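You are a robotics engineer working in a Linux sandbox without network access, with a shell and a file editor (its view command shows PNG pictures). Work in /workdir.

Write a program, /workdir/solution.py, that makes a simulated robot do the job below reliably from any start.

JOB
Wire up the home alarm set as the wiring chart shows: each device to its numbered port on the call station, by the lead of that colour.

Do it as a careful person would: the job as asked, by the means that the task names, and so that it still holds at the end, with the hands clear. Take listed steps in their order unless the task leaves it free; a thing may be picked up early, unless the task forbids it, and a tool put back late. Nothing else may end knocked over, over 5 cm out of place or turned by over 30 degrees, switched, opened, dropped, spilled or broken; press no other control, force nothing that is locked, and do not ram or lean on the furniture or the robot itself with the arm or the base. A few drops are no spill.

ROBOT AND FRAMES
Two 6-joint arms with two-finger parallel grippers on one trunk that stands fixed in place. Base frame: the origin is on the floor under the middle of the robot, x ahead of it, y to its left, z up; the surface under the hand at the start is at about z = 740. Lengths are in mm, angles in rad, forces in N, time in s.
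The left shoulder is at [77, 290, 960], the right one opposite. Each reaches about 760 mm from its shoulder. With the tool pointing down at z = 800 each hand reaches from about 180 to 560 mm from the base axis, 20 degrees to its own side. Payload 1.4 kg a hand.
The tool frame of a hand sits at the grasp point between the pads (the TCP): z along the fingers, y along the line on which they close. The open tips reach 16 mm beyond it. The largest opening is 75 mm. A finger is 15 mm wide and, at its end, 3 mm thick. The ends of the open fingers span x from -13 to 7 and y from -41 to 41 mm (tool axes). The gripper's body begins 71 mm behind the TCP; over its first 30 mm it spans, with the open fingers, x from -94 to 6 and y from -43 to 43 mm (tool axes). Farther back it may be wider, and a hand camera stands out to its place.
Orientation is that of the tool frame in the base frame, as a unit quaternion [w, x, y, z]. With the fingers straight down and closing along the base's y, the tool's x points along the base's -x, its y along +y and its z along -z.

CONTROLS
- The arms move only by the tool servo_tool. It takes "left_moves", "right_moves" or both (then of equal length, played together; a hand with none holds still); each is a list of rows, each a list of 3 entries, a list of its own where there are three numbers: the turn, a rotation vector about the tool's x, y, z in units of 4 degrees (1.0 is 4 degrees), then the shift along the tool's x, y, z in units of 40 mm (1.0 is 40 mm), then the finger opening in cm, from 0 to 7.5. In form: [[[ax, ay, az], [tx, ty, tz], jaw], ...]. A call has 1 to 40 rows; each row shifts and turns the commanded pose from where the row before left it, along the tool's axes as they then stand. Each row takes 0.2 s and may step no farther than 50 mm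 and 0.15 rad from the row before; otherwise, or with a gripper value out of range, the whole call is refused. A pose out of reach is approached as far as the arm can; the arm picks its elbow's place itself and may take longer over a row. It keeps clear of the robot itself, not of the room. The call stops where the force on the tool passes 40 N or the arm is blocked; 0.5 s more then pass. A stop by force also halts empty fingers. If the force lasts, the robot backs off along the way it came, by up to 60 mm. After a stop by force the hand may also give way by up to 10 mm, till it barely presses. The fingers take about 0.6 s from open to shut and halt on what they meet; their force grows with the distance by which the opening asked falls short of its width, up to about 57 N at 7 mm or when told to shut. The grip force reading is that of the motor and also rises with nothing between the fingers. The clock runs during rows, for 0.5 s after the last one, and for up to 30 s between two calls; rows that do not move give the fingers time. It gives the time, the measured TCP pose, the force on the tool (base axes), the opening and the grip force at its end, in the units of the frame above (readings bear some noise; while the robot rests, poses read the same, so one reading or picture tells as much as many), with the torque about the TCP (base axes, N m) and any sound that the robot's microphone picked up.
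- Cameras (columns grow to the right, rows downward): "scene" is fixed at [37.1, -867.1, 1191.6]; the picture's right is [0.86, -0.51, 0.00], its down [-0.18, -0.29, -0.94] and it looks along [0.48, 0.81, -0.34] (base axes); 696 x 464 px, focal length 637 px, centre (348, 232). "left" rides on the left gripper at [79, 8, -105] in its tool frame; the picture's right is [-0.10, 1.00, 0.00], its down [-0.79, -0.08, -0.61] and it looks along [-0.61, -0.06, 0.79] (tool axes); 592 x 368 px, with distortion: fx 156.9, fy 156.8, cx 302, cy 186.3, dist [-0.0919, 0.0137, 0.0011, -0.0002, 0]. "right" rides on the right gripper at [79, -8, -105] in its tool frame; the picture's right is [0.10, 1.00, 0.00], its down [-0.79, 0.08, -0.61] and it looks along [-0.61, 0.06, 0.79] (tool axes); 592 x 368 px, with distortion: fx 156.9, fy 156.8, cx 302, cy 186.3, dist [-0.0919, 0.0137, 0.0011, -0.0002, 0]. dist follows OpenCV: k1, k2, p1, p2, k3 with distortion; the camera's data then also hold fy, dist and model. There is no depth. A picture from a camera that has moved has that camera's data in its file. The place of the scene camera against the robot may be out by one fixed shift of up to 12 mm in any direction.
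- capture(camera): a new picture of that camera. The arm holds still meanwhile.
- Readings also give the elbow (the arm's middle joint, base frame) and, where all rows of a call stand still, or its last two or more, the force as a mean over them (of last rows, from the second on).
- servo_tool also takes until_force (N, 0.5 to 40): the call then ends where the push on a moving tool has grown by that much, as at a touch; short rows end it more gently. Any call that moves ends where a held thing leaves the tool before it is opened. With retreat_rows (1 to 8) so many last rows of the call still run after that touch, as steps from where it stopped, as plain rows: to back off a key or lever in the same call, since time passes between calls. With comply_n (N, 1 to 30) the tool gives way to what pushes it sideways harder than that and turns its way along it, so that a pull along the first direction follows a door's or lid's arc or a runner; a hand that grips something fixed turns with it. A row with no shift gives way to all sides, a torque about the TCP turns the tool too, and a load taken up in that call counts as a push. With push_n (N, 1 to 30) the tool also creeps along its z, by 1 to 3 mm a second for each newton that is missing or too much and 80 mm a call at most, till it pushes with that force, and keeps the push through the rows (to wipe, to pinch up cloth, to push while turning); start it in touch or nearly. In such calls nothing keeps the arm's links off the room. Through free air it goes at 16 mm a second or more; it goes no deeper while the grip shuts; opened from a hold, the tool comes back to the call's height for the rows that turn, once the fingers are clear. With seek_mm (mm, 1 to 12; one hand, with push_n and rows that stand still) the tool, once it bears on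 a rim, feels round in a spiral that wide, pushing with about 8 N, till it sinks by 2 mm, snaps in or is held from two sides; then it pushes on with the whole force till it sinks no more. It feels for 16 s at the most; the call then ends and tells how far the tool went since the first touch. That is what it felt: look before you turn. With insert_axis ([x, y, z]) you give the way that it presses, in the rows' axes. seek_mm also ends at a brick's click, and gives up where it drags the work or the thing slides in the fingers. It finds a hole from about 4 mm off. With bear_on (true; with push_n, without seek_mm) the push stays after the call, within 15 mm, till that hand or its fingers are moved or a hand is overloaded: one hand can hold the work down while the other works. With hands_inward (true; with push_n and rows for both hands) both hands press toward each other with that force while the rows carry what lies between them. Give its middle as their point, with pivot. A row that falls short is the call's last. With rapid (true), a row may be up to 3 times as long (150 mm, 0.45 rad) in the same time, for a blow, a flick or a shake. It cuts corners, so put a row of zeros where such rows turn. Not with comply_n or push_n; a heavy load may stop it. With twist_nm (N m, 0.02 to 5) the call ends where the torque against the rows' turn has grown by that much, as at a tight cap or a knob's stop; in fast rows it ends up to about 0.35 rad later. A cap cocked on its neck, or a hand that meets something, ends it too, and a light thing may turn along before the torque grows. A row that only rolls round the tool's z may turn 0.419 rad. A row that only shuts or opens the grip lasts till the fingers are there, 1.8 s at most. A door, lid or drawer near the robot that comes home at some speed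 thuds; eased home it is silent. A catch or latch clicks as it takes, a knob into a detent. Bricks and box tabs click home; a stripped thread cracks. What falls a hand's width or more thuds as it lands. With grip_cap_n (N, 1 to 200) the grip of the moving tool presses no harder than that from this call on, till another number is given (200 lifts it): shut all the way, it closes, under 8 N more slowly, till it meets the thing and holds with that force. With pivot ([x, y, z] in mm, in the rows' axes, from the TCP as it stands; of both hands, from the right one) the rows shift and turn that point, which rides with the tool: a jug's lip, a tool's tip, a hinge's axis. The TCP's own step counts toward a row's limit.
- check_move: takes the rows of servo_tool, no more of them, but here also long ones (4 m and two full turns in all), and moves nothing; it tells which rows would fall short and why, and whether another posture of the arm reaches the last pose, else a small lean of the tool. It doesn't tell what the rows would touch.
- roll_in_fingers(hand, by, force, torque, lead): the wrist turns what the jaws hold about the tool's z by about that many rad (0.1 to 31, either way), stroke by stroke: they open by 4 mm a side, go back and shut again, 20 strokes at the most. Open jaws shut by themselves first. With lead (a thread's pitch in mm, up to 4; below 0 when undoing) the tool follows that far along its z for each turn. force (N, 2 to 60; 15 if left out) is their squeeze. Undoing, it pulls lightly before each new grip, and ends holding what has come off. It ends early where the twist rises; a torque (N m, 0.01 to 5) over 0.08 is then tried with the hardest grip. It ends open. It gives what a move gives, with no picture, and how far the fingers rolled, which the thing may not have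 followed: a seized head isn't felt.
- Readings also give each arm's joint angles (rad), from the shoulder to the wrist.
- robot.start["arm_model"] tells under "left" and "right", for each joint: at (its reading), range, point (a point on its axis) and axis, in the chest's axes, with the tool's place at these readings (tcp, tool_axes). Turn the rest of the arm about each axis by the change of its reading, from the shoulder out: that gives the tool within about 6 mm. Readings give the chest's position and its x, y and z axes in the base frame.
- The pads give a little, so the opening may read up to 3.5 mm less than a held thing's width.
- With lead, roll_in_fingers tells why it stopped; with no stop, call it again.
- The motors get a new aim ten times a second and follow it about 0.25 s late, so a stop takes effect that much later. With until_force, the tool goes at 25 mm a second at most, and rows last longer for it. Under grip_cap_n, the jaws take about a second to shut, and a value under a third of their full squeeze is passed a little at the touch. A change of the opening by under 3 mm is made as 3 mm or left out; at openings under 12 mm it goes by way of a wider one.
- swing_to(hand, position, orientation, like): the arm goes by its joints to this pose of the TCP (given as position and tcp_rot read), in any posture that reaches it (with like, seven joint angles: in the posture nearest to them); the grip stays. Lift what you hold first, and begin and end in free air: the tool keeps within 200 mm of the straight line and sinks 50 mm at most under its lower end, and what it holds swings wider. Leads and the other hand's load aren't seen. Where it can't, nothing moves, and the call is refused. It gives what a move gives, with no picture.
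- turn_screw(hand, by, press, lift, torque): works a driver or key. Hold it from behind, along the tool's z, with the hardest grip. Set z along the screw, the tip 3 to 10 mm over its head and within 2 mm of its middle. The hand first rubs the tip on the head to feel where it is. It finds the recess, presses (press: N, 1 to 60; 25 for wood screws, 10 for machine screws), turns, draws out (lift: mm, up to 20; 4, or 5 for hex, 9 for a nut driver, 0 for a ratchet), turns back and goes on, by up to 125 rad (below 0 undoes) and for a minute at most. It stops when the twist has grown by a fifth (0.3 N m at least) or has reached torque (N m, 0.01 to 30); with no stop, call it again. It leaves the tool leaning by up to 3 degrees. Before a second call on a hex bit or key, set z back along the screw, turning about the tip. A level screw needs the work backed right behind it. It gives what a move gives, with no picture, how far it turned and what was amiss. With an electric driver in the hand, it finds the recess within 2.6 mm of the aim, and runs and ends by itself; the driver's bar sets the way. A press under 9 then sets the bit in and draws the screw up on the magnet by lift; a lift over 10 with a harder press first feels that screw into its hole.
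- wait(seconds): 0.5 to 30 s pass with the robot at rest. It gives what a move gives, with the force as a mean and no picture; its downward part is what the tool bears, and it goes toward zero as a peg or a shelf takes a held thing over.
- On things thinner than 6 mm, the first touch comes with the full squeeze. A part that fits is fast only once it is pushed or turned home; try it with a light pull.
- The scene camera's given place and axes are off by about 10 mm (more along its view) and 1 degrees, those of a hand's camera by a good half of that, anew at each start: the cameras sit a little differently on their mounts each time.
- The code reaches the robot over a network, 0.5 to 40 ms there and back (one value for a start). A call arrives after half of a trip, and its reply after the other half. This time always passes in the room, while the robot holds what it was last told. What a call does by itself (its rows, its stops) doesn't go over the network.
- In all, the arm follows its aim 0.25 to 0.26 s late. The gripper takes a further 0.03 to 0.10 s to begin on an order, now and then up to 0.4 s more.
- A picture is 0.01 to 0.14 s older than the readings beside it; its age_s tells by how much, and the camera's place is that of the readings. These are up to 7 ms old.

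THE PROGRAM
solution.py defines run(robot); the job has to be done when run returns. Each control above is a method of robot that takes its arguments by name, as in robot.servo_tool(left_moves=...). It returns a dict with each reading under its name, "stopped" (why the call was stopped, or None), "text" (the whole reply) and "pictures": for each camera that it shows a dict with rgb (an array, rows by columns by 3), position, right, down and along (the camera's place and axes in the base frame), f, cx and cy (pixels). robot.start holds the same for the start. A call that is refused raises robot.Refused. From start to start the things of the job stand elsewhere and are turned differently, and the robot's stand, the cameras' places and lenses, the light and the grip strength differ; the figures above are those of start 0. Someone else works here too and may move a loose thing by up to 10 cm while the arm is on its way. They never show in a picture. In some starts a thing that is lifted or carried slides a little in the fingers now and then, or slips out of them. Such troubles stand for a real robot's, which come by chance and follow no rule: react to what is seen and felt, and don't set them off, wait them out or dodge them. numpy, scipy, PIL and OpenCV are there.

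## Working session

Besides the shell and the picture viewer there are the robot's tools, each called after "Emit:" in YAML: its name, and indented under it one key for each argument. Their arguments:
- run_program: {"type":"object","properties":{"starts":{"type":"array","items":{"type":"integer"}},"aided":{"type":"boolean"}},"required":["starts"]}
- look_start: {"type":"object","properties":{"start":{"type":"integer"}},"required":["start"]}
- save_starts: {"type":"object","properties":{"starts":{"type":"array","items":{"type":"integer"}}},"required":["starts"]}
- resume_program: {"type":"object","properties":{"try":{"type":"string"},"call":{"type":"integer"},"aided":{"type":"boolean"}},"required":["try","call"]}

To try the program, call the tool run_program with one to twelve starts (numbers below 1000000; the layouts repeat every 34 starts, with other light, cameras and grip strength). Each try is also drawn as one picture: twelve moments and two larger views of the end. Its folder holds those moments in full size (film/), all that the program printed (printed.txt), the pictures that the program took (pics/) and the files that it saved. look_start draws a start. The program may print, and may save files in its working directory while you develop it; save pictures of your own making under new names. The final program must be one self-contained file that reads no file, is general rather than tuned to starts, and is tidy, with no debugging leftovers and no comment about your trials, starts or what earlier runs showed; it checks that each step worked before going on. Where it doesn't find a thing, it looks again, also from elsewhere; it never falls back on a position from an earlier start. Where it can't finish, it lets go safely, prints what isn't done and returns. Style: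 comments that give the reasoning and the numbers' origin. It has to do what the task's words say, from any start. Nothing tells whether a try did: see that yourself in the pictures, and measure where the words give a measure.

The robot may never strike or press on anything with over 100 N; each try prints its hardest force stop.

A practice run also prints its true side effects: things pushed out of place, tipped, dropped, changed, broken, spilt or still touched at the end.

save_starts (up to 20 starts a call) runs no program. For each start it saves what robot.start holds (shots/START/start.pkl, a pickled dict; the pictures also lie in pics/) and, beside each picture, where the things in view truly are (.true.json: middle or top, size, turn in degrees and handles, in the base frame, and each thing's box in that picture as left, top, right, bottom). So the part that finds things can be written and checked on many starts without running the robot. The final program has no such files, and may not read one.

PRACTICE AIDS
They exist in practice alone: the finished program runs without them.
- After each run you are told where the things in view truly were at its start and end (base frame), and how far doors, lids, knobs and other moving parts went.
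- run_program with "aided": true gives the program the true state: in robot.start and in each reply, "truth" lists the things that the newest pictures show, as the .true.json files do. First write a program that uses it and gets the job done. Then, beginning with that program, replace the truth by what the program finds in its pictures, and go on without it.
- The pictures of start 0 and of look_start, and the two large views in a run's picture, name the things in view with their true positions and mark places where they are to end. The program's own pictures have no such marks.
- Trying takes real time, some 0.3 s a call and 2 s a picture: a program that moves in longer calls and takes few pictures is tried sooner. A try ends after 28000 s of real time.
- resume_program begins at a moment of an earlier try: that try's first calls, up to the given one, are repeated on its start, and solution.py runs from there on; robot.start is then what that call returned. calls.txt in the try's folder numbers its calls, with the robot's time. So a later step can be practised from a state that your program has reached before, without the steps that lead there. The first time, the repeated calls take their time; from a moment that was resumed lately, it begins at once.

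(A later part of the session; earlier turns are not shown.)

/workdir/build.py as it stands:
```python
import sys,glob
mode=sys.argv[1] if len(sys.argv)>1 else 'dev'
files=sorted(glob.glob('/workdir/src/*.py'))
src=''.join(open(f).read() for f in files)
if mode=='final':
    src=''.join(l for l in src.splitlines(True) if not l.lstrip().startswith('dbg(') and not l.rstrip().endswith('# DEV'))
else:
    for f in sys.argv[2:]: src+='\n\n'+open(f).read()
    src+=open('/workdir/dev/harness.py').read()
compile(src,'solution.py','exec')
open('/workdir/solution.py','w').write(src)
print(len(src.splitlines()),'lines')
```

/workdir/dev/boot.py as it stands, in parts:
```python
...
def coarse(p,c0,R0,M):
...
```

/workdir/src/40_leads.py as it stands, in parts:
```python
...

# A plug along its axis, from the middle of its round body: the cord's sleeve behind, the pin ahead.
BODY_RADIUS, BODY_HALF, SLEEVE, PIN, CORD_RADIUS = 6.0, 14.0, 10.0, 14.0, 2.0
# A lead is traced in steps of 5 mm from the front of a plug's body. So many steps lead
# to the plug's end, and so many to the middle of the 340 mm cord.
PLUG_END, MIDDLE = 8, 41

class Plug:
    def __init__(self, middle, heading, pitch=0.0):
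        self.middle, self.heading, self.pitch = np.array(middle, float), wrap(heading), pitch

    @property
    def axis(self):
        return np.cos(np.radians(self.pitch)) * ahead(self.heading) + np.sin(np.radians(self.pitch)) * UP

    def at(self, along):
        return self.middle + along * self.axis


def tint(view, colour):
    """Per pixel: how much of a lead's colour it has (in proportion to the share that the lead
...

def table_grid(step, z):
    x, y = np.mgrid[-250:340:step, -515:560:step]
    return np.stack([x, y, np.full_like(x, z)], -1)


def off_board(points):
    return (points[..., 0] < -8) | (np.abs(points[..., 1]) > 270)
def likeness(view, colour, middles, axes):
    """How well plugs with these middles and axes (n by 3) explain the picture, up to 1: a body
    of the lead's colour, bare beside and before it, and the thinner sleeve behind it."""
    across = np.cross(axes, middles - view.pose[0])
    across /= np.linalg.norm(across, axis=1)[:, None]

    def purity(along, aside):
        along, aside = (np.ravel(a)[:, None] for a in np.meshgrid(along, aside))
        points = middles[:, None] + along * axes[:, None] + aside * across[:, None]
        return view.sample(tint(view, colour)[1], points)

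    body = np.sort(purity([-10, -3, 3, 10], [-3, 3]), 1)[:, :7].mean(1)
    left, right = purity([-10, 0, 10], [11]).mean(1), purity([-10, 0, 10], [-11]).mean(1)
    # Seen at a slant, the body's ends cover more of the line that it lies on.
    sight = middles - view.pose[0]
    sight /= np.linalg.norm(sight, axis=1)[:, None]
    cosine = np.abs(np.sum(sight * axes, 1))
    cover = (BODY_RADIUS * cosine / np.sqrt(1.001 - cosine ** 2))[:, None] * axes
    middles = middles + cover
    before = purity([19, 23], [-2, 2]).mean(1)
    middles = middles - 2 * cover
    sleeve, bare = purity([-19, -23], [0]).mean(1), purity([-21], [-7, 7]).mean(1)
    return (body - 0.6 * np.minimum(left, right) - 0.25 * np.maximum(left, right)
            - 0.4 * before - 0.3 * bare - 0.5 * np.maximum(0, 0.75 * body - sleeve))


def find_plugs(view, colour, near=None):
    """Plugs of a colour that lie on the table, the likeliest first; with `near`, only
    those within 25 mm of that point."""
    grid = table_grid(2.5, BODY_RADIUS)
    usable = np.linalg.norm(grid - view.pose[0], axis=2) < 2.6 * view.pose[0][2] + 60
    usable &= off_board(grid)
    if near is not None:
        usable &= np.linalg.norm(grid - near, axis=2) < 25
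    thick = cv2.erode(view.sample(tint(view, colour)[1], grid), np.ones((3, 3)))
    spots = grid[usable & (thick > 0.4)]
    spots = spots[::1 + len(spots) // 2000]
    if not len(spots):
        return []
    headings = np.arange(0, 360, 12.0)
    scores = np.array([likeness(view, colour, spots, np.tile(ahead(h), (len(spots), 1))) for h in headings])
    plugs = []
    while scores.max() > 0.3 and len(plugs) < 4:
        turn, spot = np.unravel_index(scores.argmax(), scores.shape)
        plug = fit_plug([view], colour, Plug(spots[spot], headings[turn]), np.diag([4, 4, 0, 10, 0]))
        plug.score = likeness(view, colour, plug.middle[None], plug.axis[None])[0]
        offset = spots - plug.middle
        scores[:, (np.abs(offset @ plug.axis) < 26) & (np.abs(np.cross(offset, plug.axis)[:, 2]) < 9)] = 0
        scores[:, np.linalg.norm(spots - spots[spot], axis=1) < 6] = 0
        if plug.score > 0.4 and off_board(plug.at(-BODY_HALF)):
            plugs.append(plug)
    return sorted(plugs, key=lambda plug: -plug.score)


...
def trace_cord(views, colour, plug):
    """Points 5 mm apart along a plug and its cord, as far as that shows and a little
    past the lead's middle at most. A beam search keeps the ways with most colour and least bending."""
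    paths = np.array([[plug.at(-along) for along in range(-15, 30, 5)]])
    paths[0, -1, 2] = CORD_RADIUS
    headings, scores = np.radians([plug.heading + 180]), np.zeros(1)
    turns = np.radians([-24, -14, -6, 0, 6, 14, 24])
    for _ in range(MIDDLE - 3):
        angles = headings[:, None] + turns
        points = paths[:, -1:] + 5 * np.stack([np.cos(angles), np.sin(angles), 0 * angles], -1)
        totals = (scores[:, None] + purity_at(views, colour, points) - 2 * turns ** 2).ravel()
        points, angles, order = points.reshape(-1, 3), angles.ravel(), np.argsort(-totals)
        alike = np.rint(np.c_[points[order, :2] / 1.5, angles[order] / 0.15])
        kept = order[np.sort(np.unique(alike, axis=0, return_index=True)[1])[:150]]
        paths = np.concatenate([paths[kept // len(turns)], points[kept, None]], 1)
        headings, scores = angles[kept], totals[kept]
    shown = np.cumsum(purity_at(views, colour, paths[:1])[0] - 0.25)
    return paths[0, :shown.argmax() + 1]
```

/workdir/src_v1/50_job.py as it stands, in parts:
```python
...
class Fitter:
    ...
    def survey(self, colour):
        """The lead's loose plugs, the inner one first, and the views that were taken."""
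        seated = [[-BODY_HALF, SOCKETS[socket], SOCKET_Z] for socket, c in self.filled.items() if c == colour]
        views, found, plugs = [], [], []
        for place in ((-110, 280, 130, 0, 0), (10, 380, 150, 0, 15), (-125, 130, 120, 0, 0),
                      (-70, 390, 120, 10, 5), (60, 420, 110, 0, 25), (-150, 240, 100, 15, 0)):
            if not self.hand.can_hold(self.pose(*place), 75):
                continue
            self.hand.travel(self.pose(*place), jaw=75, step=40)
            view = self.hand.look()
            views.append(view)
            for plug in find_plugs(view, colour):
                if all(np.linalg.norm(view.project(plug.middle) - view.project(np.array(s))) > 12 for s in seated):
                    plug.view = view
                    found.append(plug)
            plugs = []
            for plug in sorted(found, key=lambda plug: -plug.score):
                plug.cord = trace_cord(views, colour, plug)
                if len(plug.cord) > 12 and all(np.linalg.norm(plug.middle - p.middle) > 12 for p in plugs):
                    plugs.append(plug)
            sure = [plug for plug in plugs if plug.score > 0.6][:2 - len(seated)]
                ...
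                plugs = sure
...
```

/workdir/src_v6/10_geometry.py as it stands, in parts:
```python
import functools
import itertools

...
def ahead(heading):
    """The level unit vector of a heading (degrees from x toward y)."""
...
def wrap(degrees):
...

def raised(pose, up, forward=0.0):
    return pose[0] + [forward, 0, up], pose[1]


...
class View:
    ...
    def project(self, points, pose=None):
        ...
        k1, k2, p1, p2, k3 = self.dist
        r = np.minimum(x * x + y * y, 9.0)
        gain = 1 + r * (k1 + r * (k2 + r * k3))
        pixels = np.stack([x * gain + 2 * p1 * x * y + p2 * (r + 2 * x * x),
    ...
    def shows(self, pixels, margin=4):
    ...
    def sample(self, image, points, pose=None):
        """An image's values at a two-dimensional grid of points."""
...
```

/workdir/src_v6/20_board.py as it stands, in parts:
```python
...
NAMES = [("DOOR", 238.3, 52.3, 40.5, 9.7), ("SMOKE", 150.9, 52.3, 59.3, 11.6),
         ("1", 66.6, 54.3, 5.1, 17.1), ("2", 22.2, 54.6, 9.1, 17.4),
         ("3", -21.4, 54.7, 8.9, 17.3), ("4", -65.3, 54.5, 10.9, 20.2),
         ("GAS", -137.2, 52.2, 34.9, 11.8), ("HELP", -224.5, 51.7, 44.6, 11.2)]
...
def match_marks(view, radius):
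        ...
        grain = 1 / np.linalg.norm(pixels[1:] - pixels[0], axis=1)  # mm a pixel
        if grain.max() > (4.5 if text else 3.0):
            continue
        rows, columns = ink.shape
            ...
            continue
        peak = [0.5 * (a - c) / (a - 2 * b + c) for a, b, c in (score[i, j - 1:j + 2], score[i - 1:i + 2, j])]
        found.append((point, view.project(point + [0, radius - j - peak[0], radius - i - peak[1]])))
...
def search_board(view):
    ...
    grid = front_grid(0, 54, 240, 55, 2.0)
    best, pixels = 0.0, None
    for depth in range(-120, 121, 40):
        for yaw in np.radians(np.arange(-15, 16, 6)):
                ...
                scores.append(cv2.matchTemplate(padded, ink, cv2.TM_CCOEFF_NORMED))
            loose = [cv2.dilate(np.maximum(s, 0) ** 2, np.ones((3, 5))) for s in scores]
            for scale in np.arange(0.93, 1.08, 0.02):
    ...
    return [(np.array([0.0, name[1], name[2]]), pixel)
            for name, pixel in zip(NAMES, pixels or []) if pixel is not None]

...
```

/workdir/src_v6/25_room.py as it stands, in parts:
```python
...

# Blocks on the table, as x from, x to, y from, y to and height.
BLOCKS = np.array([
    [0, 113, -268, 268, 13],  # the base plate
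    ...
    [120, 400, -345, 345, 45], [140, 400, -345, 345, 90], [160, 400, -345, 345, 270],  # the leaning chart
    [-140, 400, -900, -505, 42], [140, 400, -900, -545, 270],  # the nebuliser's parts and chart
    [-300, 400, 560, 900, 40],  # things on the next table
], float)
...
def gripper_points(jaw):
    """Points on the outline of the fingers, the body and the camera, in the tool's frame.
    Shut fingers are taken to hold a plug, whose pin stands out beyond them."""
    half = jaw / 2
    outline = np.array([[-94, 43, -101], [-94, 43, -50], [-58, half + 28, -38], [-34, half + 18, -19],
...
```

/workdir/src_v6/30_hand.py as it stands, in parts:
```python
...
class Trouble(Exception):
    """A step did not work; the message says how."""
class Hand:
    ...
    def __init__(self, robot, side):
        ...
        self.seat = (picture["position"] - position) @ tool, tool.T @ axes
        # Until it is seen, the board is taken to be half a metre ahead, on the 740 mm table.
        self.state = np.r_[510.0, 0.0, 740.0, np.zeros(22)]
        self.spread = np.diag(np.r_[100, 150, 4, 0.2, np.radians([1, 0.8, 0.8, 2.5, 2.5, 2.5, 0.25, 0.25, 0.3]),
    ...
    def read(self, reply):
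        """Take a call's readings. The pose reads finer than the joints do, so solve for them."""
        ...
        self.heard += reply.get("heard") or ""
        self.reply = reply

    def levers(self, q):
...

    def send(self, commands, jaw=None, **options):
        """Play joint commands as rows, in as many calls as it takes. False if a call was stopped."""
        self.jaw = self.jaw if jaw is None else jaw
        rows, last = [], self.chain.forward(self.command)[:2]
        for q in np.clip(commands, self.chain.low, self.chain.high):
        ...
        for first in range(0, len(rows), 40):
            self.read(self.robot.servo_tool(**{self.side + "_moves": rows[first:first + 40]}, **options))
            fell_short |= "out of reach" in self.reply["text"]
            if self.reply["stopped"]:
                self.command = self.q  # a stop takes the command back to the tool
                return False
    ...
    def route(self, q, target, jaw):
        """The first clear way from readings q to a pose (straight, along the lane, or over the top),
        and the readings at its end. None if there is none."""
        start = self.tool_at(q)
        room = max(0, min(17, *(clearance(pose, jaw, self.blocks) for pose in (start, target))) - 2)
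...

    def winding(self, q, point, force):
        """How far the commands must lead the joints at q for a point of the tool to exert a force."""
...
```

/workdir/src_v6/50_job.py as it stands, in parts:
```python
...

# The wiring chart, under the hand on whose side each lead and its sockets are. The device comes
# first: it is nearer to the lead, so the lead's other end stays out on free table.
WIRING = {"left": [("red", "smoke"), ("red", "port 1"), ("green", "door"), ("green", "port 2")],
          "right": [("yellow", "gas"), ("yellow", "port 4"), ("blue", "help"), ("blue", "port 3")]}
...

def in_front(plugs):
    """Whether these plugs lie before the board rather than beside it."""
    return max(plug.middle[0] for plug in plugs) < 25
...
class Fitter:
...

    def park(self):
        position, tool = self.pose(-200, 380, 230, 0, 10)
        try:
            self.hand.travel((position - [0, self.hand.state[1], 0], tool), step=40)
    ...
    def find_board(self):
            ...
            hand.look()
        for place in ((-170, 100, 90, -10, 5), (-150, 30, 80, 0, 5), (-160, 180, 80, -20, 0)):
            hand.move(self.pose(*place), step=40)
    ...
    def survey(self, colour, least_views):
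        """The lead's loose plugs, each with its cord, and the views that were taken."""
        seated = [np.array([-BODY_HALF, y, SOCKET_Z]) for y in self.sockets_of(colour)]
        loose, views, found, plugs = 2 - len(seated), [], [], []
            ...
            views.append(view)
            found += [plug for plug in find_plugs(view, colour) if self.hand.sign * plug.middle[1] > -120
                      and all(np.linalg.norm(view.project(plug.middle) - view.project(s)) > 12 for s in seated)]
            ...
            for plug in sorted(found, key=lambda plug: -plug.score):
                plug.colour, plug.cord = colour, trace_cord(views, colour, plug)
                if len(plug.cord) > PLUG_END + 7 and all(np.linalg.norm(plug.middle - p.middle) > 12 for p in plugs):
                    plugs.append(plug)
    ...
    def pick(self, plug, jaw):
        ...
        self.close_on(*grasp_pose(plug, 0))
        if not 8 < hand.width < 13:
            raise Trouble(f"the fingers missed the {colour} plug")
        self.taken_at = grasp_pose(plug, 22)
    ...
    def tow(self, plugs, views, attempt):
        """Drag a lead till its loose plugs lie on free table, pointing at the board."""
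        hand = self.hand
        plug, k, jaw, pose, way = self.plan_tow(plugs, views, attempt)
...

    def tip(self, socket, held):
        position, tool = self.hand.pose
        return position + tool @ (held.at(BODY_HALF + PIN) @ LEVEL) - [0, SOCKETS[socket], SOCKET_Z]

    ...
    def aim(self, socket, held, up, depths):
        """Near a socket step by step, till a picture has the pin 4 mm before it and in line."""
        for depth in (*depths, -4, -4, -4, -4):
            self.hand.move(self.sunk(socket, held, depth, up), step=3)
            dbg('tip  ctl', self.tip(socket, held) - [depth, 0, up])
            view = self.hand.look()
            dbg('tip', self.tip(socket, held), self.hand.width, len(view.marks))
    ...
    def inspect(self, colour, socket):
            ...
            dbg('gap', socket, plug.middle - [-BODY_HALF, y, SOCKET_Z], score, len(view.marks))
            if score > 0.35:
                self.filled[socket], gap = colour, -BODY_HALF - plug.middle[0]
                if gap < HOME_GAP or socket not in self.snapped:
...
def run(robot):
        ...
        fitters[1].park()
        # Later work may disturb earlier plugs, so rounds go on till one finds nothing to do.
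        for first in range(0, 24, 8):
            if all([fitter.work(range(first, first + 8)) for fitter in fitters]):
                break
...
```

View /workdir/view/m.png

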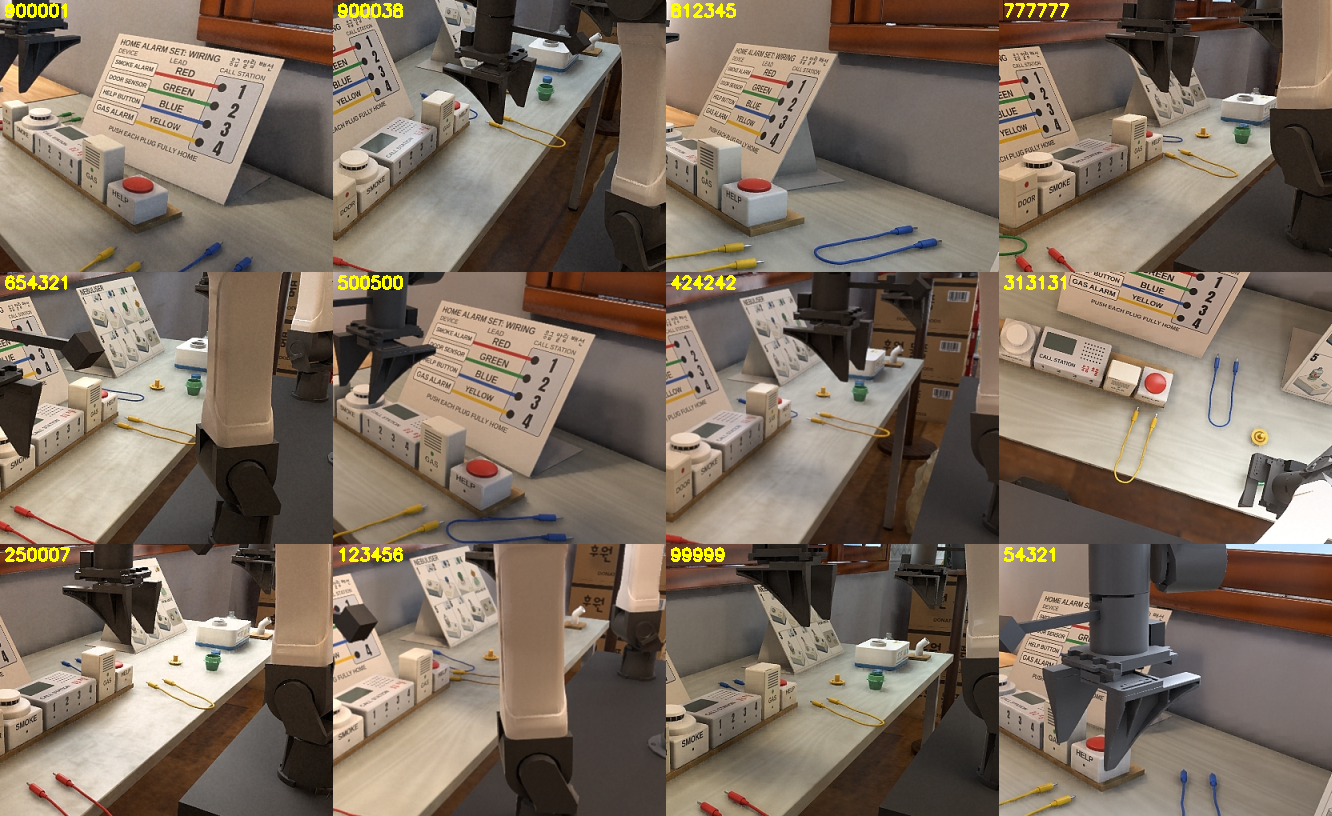

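```bash
cd /workdir && python - <<'E'
def sub(p,pairs):
    t=open(p).read()
    for a,b in pairs:
        assert t.count(a)==1,(p,a,t.count(a))
        t=t.replace(a,b)
    open(p,'w').write(t)

sub('src/10_geometry.py',[('import functools\n','''"""Wire up the home alarm set: four leads, eight plugs.

The hands work one after the other, each on the two leads of its side. A hand first finds the
board by the names printed on it; every later picture of them corrects the arm's readings,
which are off by more than a socket forgives. Then, for each socket, it

  1. looks for the lead by its colour, and tows it by the cord if its plugs lie badly,
  2. takes a plug from the table, and checks that by the fingers' opening,
  3. brings the pin into the socket, and checks that by a small step aside,
  4. pushes till the plug snaps in, lets go, and checks in a picture that no pin shows.

After a failed check it lets go and looks afresh. At the end all sockets are looked at once more.
Lengths are in mm; headings and tilts are in degrees, joint angles in rad.
"""
import functools
'''),
('''def raised(pose, up, forward=0.0):
''','''def raised(pose, up, forward=0.0):
    """A pose (position, axes) shifted up and along x."""
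'''),
('''        r = np.minimum(x * x + y * y, 9.0)
''','''        r = np.minimum(x * x + y * y, 9.0)  # beyond this the lens's polynomial runs wild
'''),
])

sub('src/20_board.py',[
('''        if grain.max() > (4.5 if text else 3.0):
''','''        if grain.max() > (4.5 if text else 3.0):  # it would be under two pixels high
'''),
('''        peak = [0.5''','''        # A parabola through the best score and its neighbours places the peak between the samples.
        peak = [0.5'''),
('''    best, pixels = 0.0, None
''','''    best, pixels = 0.0, []
'''),
('zip(NAMES, pixels or [])','zip(NAMES, pixels)'),
('''            loose = [cv2''','''            # Each name may be a sample or two off its place in the row, since the trials are coarse.
            loose = [cv2'''),
])

sub('src/25_room.py',[
('''# Blocks on the table, as x from, x to, y from, y to and height.
''','''# Keep-out blocks in the board's frame, as x from, x to, y from, y to and height. The devices
# have their measured sizes; the rest is drawn wide round where the neighbouring things stand.
'''),
('''    [-140, 400, -900, -505, 42], [140, 400, -900, -545, 270],  # the nebuliser's parts and chart
''','''    [-140, 400, -900, -505, 42], [140, 400, -900, -545, 270],  # another job's parts and chart
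'''),
('''    """Points on the outline of the fingers, the body and the camera, in the tool's frame.
    Shut fingers''','''    """Points on the outline of the fingers, the body and the camera, in the tool's frame (from the
    gripper's given sizes and its pictures). Shut fingers'''),
(''' are taken to hold a plug, whose pin stands out beyond them."""''',''' are taken to hold a plug, whose pin stands
    out beyond them."""'''),
])

sub('src/30_hand.py',[
('''        self.reply = reply
''',''),
('''        self.state = np.r_[510.0''','''        # The spreads follow the robot's description: the tool is 2 to 6 degrees from its reading,
        # mostly through the three light wrist joints, and the camera some 6 mm and 0.6 degrees.
        self.state = np.r_[510.0'''),
('''        # Until it is seen, the board is taken to be half a metre ahead, on the 740 mm table.
''','''        # The search for the board begins half a metre ahead, on the 740 mm table.
'''),
('''        """Play joint commands as rows, in as many calls as it takes. False if a call was stopped."""
''','''        """Play joint commands as rows, in as many calls as it takes. False if a call was stopped.
        A row may step 50 mm and 0.15 rad, and a call may have 40 of them."""
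'''),
('''            self.read(self.robot.servo_tool(**{self.side + "_moves": rows[first:first + 40]}, **options))
            fell_short |= "out of reach" in self.reply["text"]
            if self.reply["stopped"]:
''','''            reply = self.robot.servo_tool(**{self.side + "_moves": rows[first:first + 40]})
            self.read(reply)
            fell_short |= "out of reach" in reply["text"]
            if reply["stopped"]:
'''),
('def send(self, commands, jaw=None, **options):','def send(self, commands, jaw=None):'),
('''        and the readings at its end. None if there is none."""
''','''        and the readings at its end. None if there is none. It keeps 15 mm clear of things,
        or nearly as much as its ends do; at a height of 160 it is clear of all the devices."""
'''),
('''    def winding(self''','''    def holds_plug(self):
        """A plug is 12 mm thick, and the pads give up to 3.5 mm."""
        return 8 < self.width < 13

    def winding(self'''),
])

sub('src/40_leads.py',[
('''class Plug:
    def __init__(self, middle, heading, pitch=0.0):
        self.middle, self.heading, self.pitch = np.array(middle, float), wrap(heading), pitch
''','''class Plug:
    """The middle of a plug's body and the way its pin points. One that was found on the table
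    also has its colour, its `likeness` as a score, and the points of its cord."""

    def __init__(self, middle, heading, pitch=0.0):
        self.middle, self.heading, self.pitch = np.array(middle, float), wrap(heading), pitch
        self.colour = self.score = self.cord = None
'''),
('''# A plug along its axis, from''','''# A plug's measured sizes along its axis, from'''),
(''' the middle of its round body: the cord's sleeve behind, the pin ahead.
''',''' the middle of its round body: the cord's sleeve
# is behind it and the pin ahead.
'''),
('''def table_grid(step, z):
    x, y = np.mgrid[-250:340:step, -515:560:step]
    return np.stack([x, y, np.full_like(x, z)], -1)


''',''),
('''    grid = table_grid(2.5, BODY_RADIUS)
''','''    x, y = np.mgrid[-250:340:2.5, -515:560:2.5]  # the table round the board, up to the other jobs' things
    grid = np.stack([x, y, np.full_like(x, BODY_RADIUS)], -1)
    # Seen flatter than about 20 degrees, a plug cannot be placed well.
'''),
('''    thick = cv2.erode(view.sample(tint(view, colour)[1], grid), np.ones((3, 3)))
''','''    thick = cv2.erode(view.sample(tint(view, colour)[1], grid), np.ones((3, 3)))  # this wipes out cords
'''),
('''        plug.score = likeness(view, colour, plug.middle[None], plug.axis[None])[0]
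''','''        plug.colour, plug.score = colour, likeness(view, colour, plug.middle[None], plug.axis[None])[0]
'''),
('''    """How well plugs with these middles and axes (n by 3) explain the picture, up to 1: a body
    of the lead's colour, bare beside and before it, and the thinner sleeve behind it."""
''','''    """How well plugs with these middles and axes (n by 3) explain the picture: a body of the lead's
    colour, bare beside and before it, and the thinner sleeve behind it. A plug in plain view
    scores 0.6 to 1, one that is partly hidden less, and bare ground 0."""
'''),
('''    turns = np.radians([-24, -14, -6, 0, 6, 14, 24])
''','''    turns = np.radians([-24, -14, -6, 0, 6, 14, 24])  # down to a bend of 12 mm radius
'''),
('''    shown = np.cumsum(''','''    # The cord ends where the colour along the best way falls below a quarter for good.
    shown = np.cumsum('''),
])

sub('src/50_job.py',[
('''# The wiring chart, under the hand on whose side each lead and its sockets are. The device comes
# first: it is nearer to the lead, so the lead's other end stays out on free table.
''','''# The set's printed wiring chart, under the hand on whose side each lead and its sockets are. The
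# device comes first: it is nearer to the lead, so the lead's other end stays out on free table.
'''),
('''                plug.colour, plug.cord = colour, trace_cord(views, colour, plug)
''','''                plug.cord = trace_cord(views, colour, plug)
'''),
('''        if not 8 < hand.width < 13:
            raise Trouble(f"the fingers missed the {colour} plug")''','''        if not hand.holds_plug():
            raise Trouble(f"the fingers missed the {colour} plug")'''),
('''        if not 8 < hand.width < 13:
            raise Trouble(f"the fingers missed the plug in''','''        if not hand.holds_plug():
            raise Trouble(f"the fingers missed the plug in'''),
('''        for depth in (*depths, -4, -4, -4, -4):
''','''        for depth in (*depths, -4, -4, -4, -4):
            if not self.hand.holds_plug():
                raise Trouble(f"the plug for the {socket} socket has slipped from the fingers")
'''),
('''            if score > 0.35:
''','''            if score > 0.3:
'''),
('''        """Drag a lead till its loose plugs lie on free table, pointing at the board."""
''','''        """Drag a lead till its loose plugs lie on free table, pointing at the board. The pads give
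        by about the cord's thickness, so only the next survey can tell whether it came along."""
'''),
('''        """The lead's loose plugs, each with its cord, and the views that were taken."""
''','''        """The lead's loose plugs, each with its cord, and the views that were taken. It looks from
        one place after another, before the board and beside it, till it is sure of a plug."""
'''),
('''            found += [plug for plug in find_plugs''','''            # Leave out what is beyond this hand's reach, and the plug that is already in.
            found += [plug for plug in find_plugs'''),
('''                if len(plug.cord) > PLUG_END + 7 and''','''                # Only what has a cord is a plug, and each counts once.
                if len(plug.cord) > PLUG_END + 7 and'''),
('''    def park(self):
''','''    def park(self):
        """Go up and out to this hand's side, clear of the work and of the other hand."""
'''),
('''        for place in ((-170, 100, 90, -10, 5),''','''        # With the fingers down over bare table, their tips show where the camera sits.
        for place in ((-170, 100, 90, -10, 5),'''),
('''    def tip(self, socket, held):
''','''    def tip(self, socket, held):
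        """Where the held plug's pin ends, from the socket's mouth."""
'''),
('''    def in_front(plugs):''','''    def in_front(plugs):''') if False else ('''    """Whether these plugs lie before the board rather than beside it."""''','''    """Whether these plugs lie before the board rather than beside it."""'''),
('''        # Later work may disturb earlier plugs, so rounds go on till one finds nothing to do.
''','''        # Later work may disturb earlier plugs, so rounds go on till one finds nothing to do.
        # A socket gets eight attempts a round; the attempt's number varies what is tried.
'''),
])
E
python build.py final && awk 'length>120{print FILENAME": "FNR": "length}' solution.py; python -m pyflakes solution.py 2>&1 | head; grep -n "self.reply\|\.reply" src/* exp/* dev/*.py | head
```

```text
1234 lines
python3.13: No module named pyflakes
exp/common.py:10:def short(hand): return ' '.join(l for l in hand.reply['text'].split('\n') if not l.startswith(('left','right','chest','time')))
exp/e1.py:25:    hand.grip(0);dbg('width',hand.width,hand.reply['left_finger_force'],*perr(hand,grasp(plug,15)))
exp/e1.py:43:    dbg(hand.reply['text']);dbg('tip',hand.pose[0]+hand.pose[1]@(rel[0]+28*rel[1]),hand.force)
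exp/e2.py:20:    t=hand.reply['time']
exp/e2.py:22:    dbg(short(hand),hand.reply['time']-t);dbg('tip',tip(),hand.force)
exp/e3.py:25:        ok=hand.send([(hand.command+qc)/2,qc,qc,qc]);dbg(d,f,'mid',hand.pose[0]+hand.pose[1]@mid-[-28,y,SOCKET_Z],hand.reply['left_mean force'],perr(hand,at(-d,y))[1],np.round(1000*(hand.q-q)),hand.width,short(hand))
exp/e4.py:25:    def rep(*a): dbg(*a,'mid',hand.pose[0]+hand.pose[1]@mid-[-28,y,SOCKET_Z],hand.reply['left_force'],hand.reply.get('left_mean force'),perr(hand,at(0,y))[1],hand.width,short(hand),[l for l in hand.reply['text'].split('\n') if 'went' in l])
exp/p1.py:9:        dbg(rows,pn,f3(F.tip(s,held)),'F',f3(H.force),'T',H.reply['left_ft_torque'],H.reply['stopped'],H.reply.get('heard'),truth(H,'green plug',[458,238,774]))
exp/p1.py:10:        dbg(H.reply['text'][-300:].replace('\n',' '))
exp/p2.py:10:        dbg('hold',fx,fz,f3(F.tip(s,held)),'F',f3(H.force),'T',H.reply['left_ft_torque'],str(H.reply['stopped'])[:18],H.reply.get('heard'),T())
```

```bash
cd /workdir && python build.py dev
```

```text
1298 lines
```

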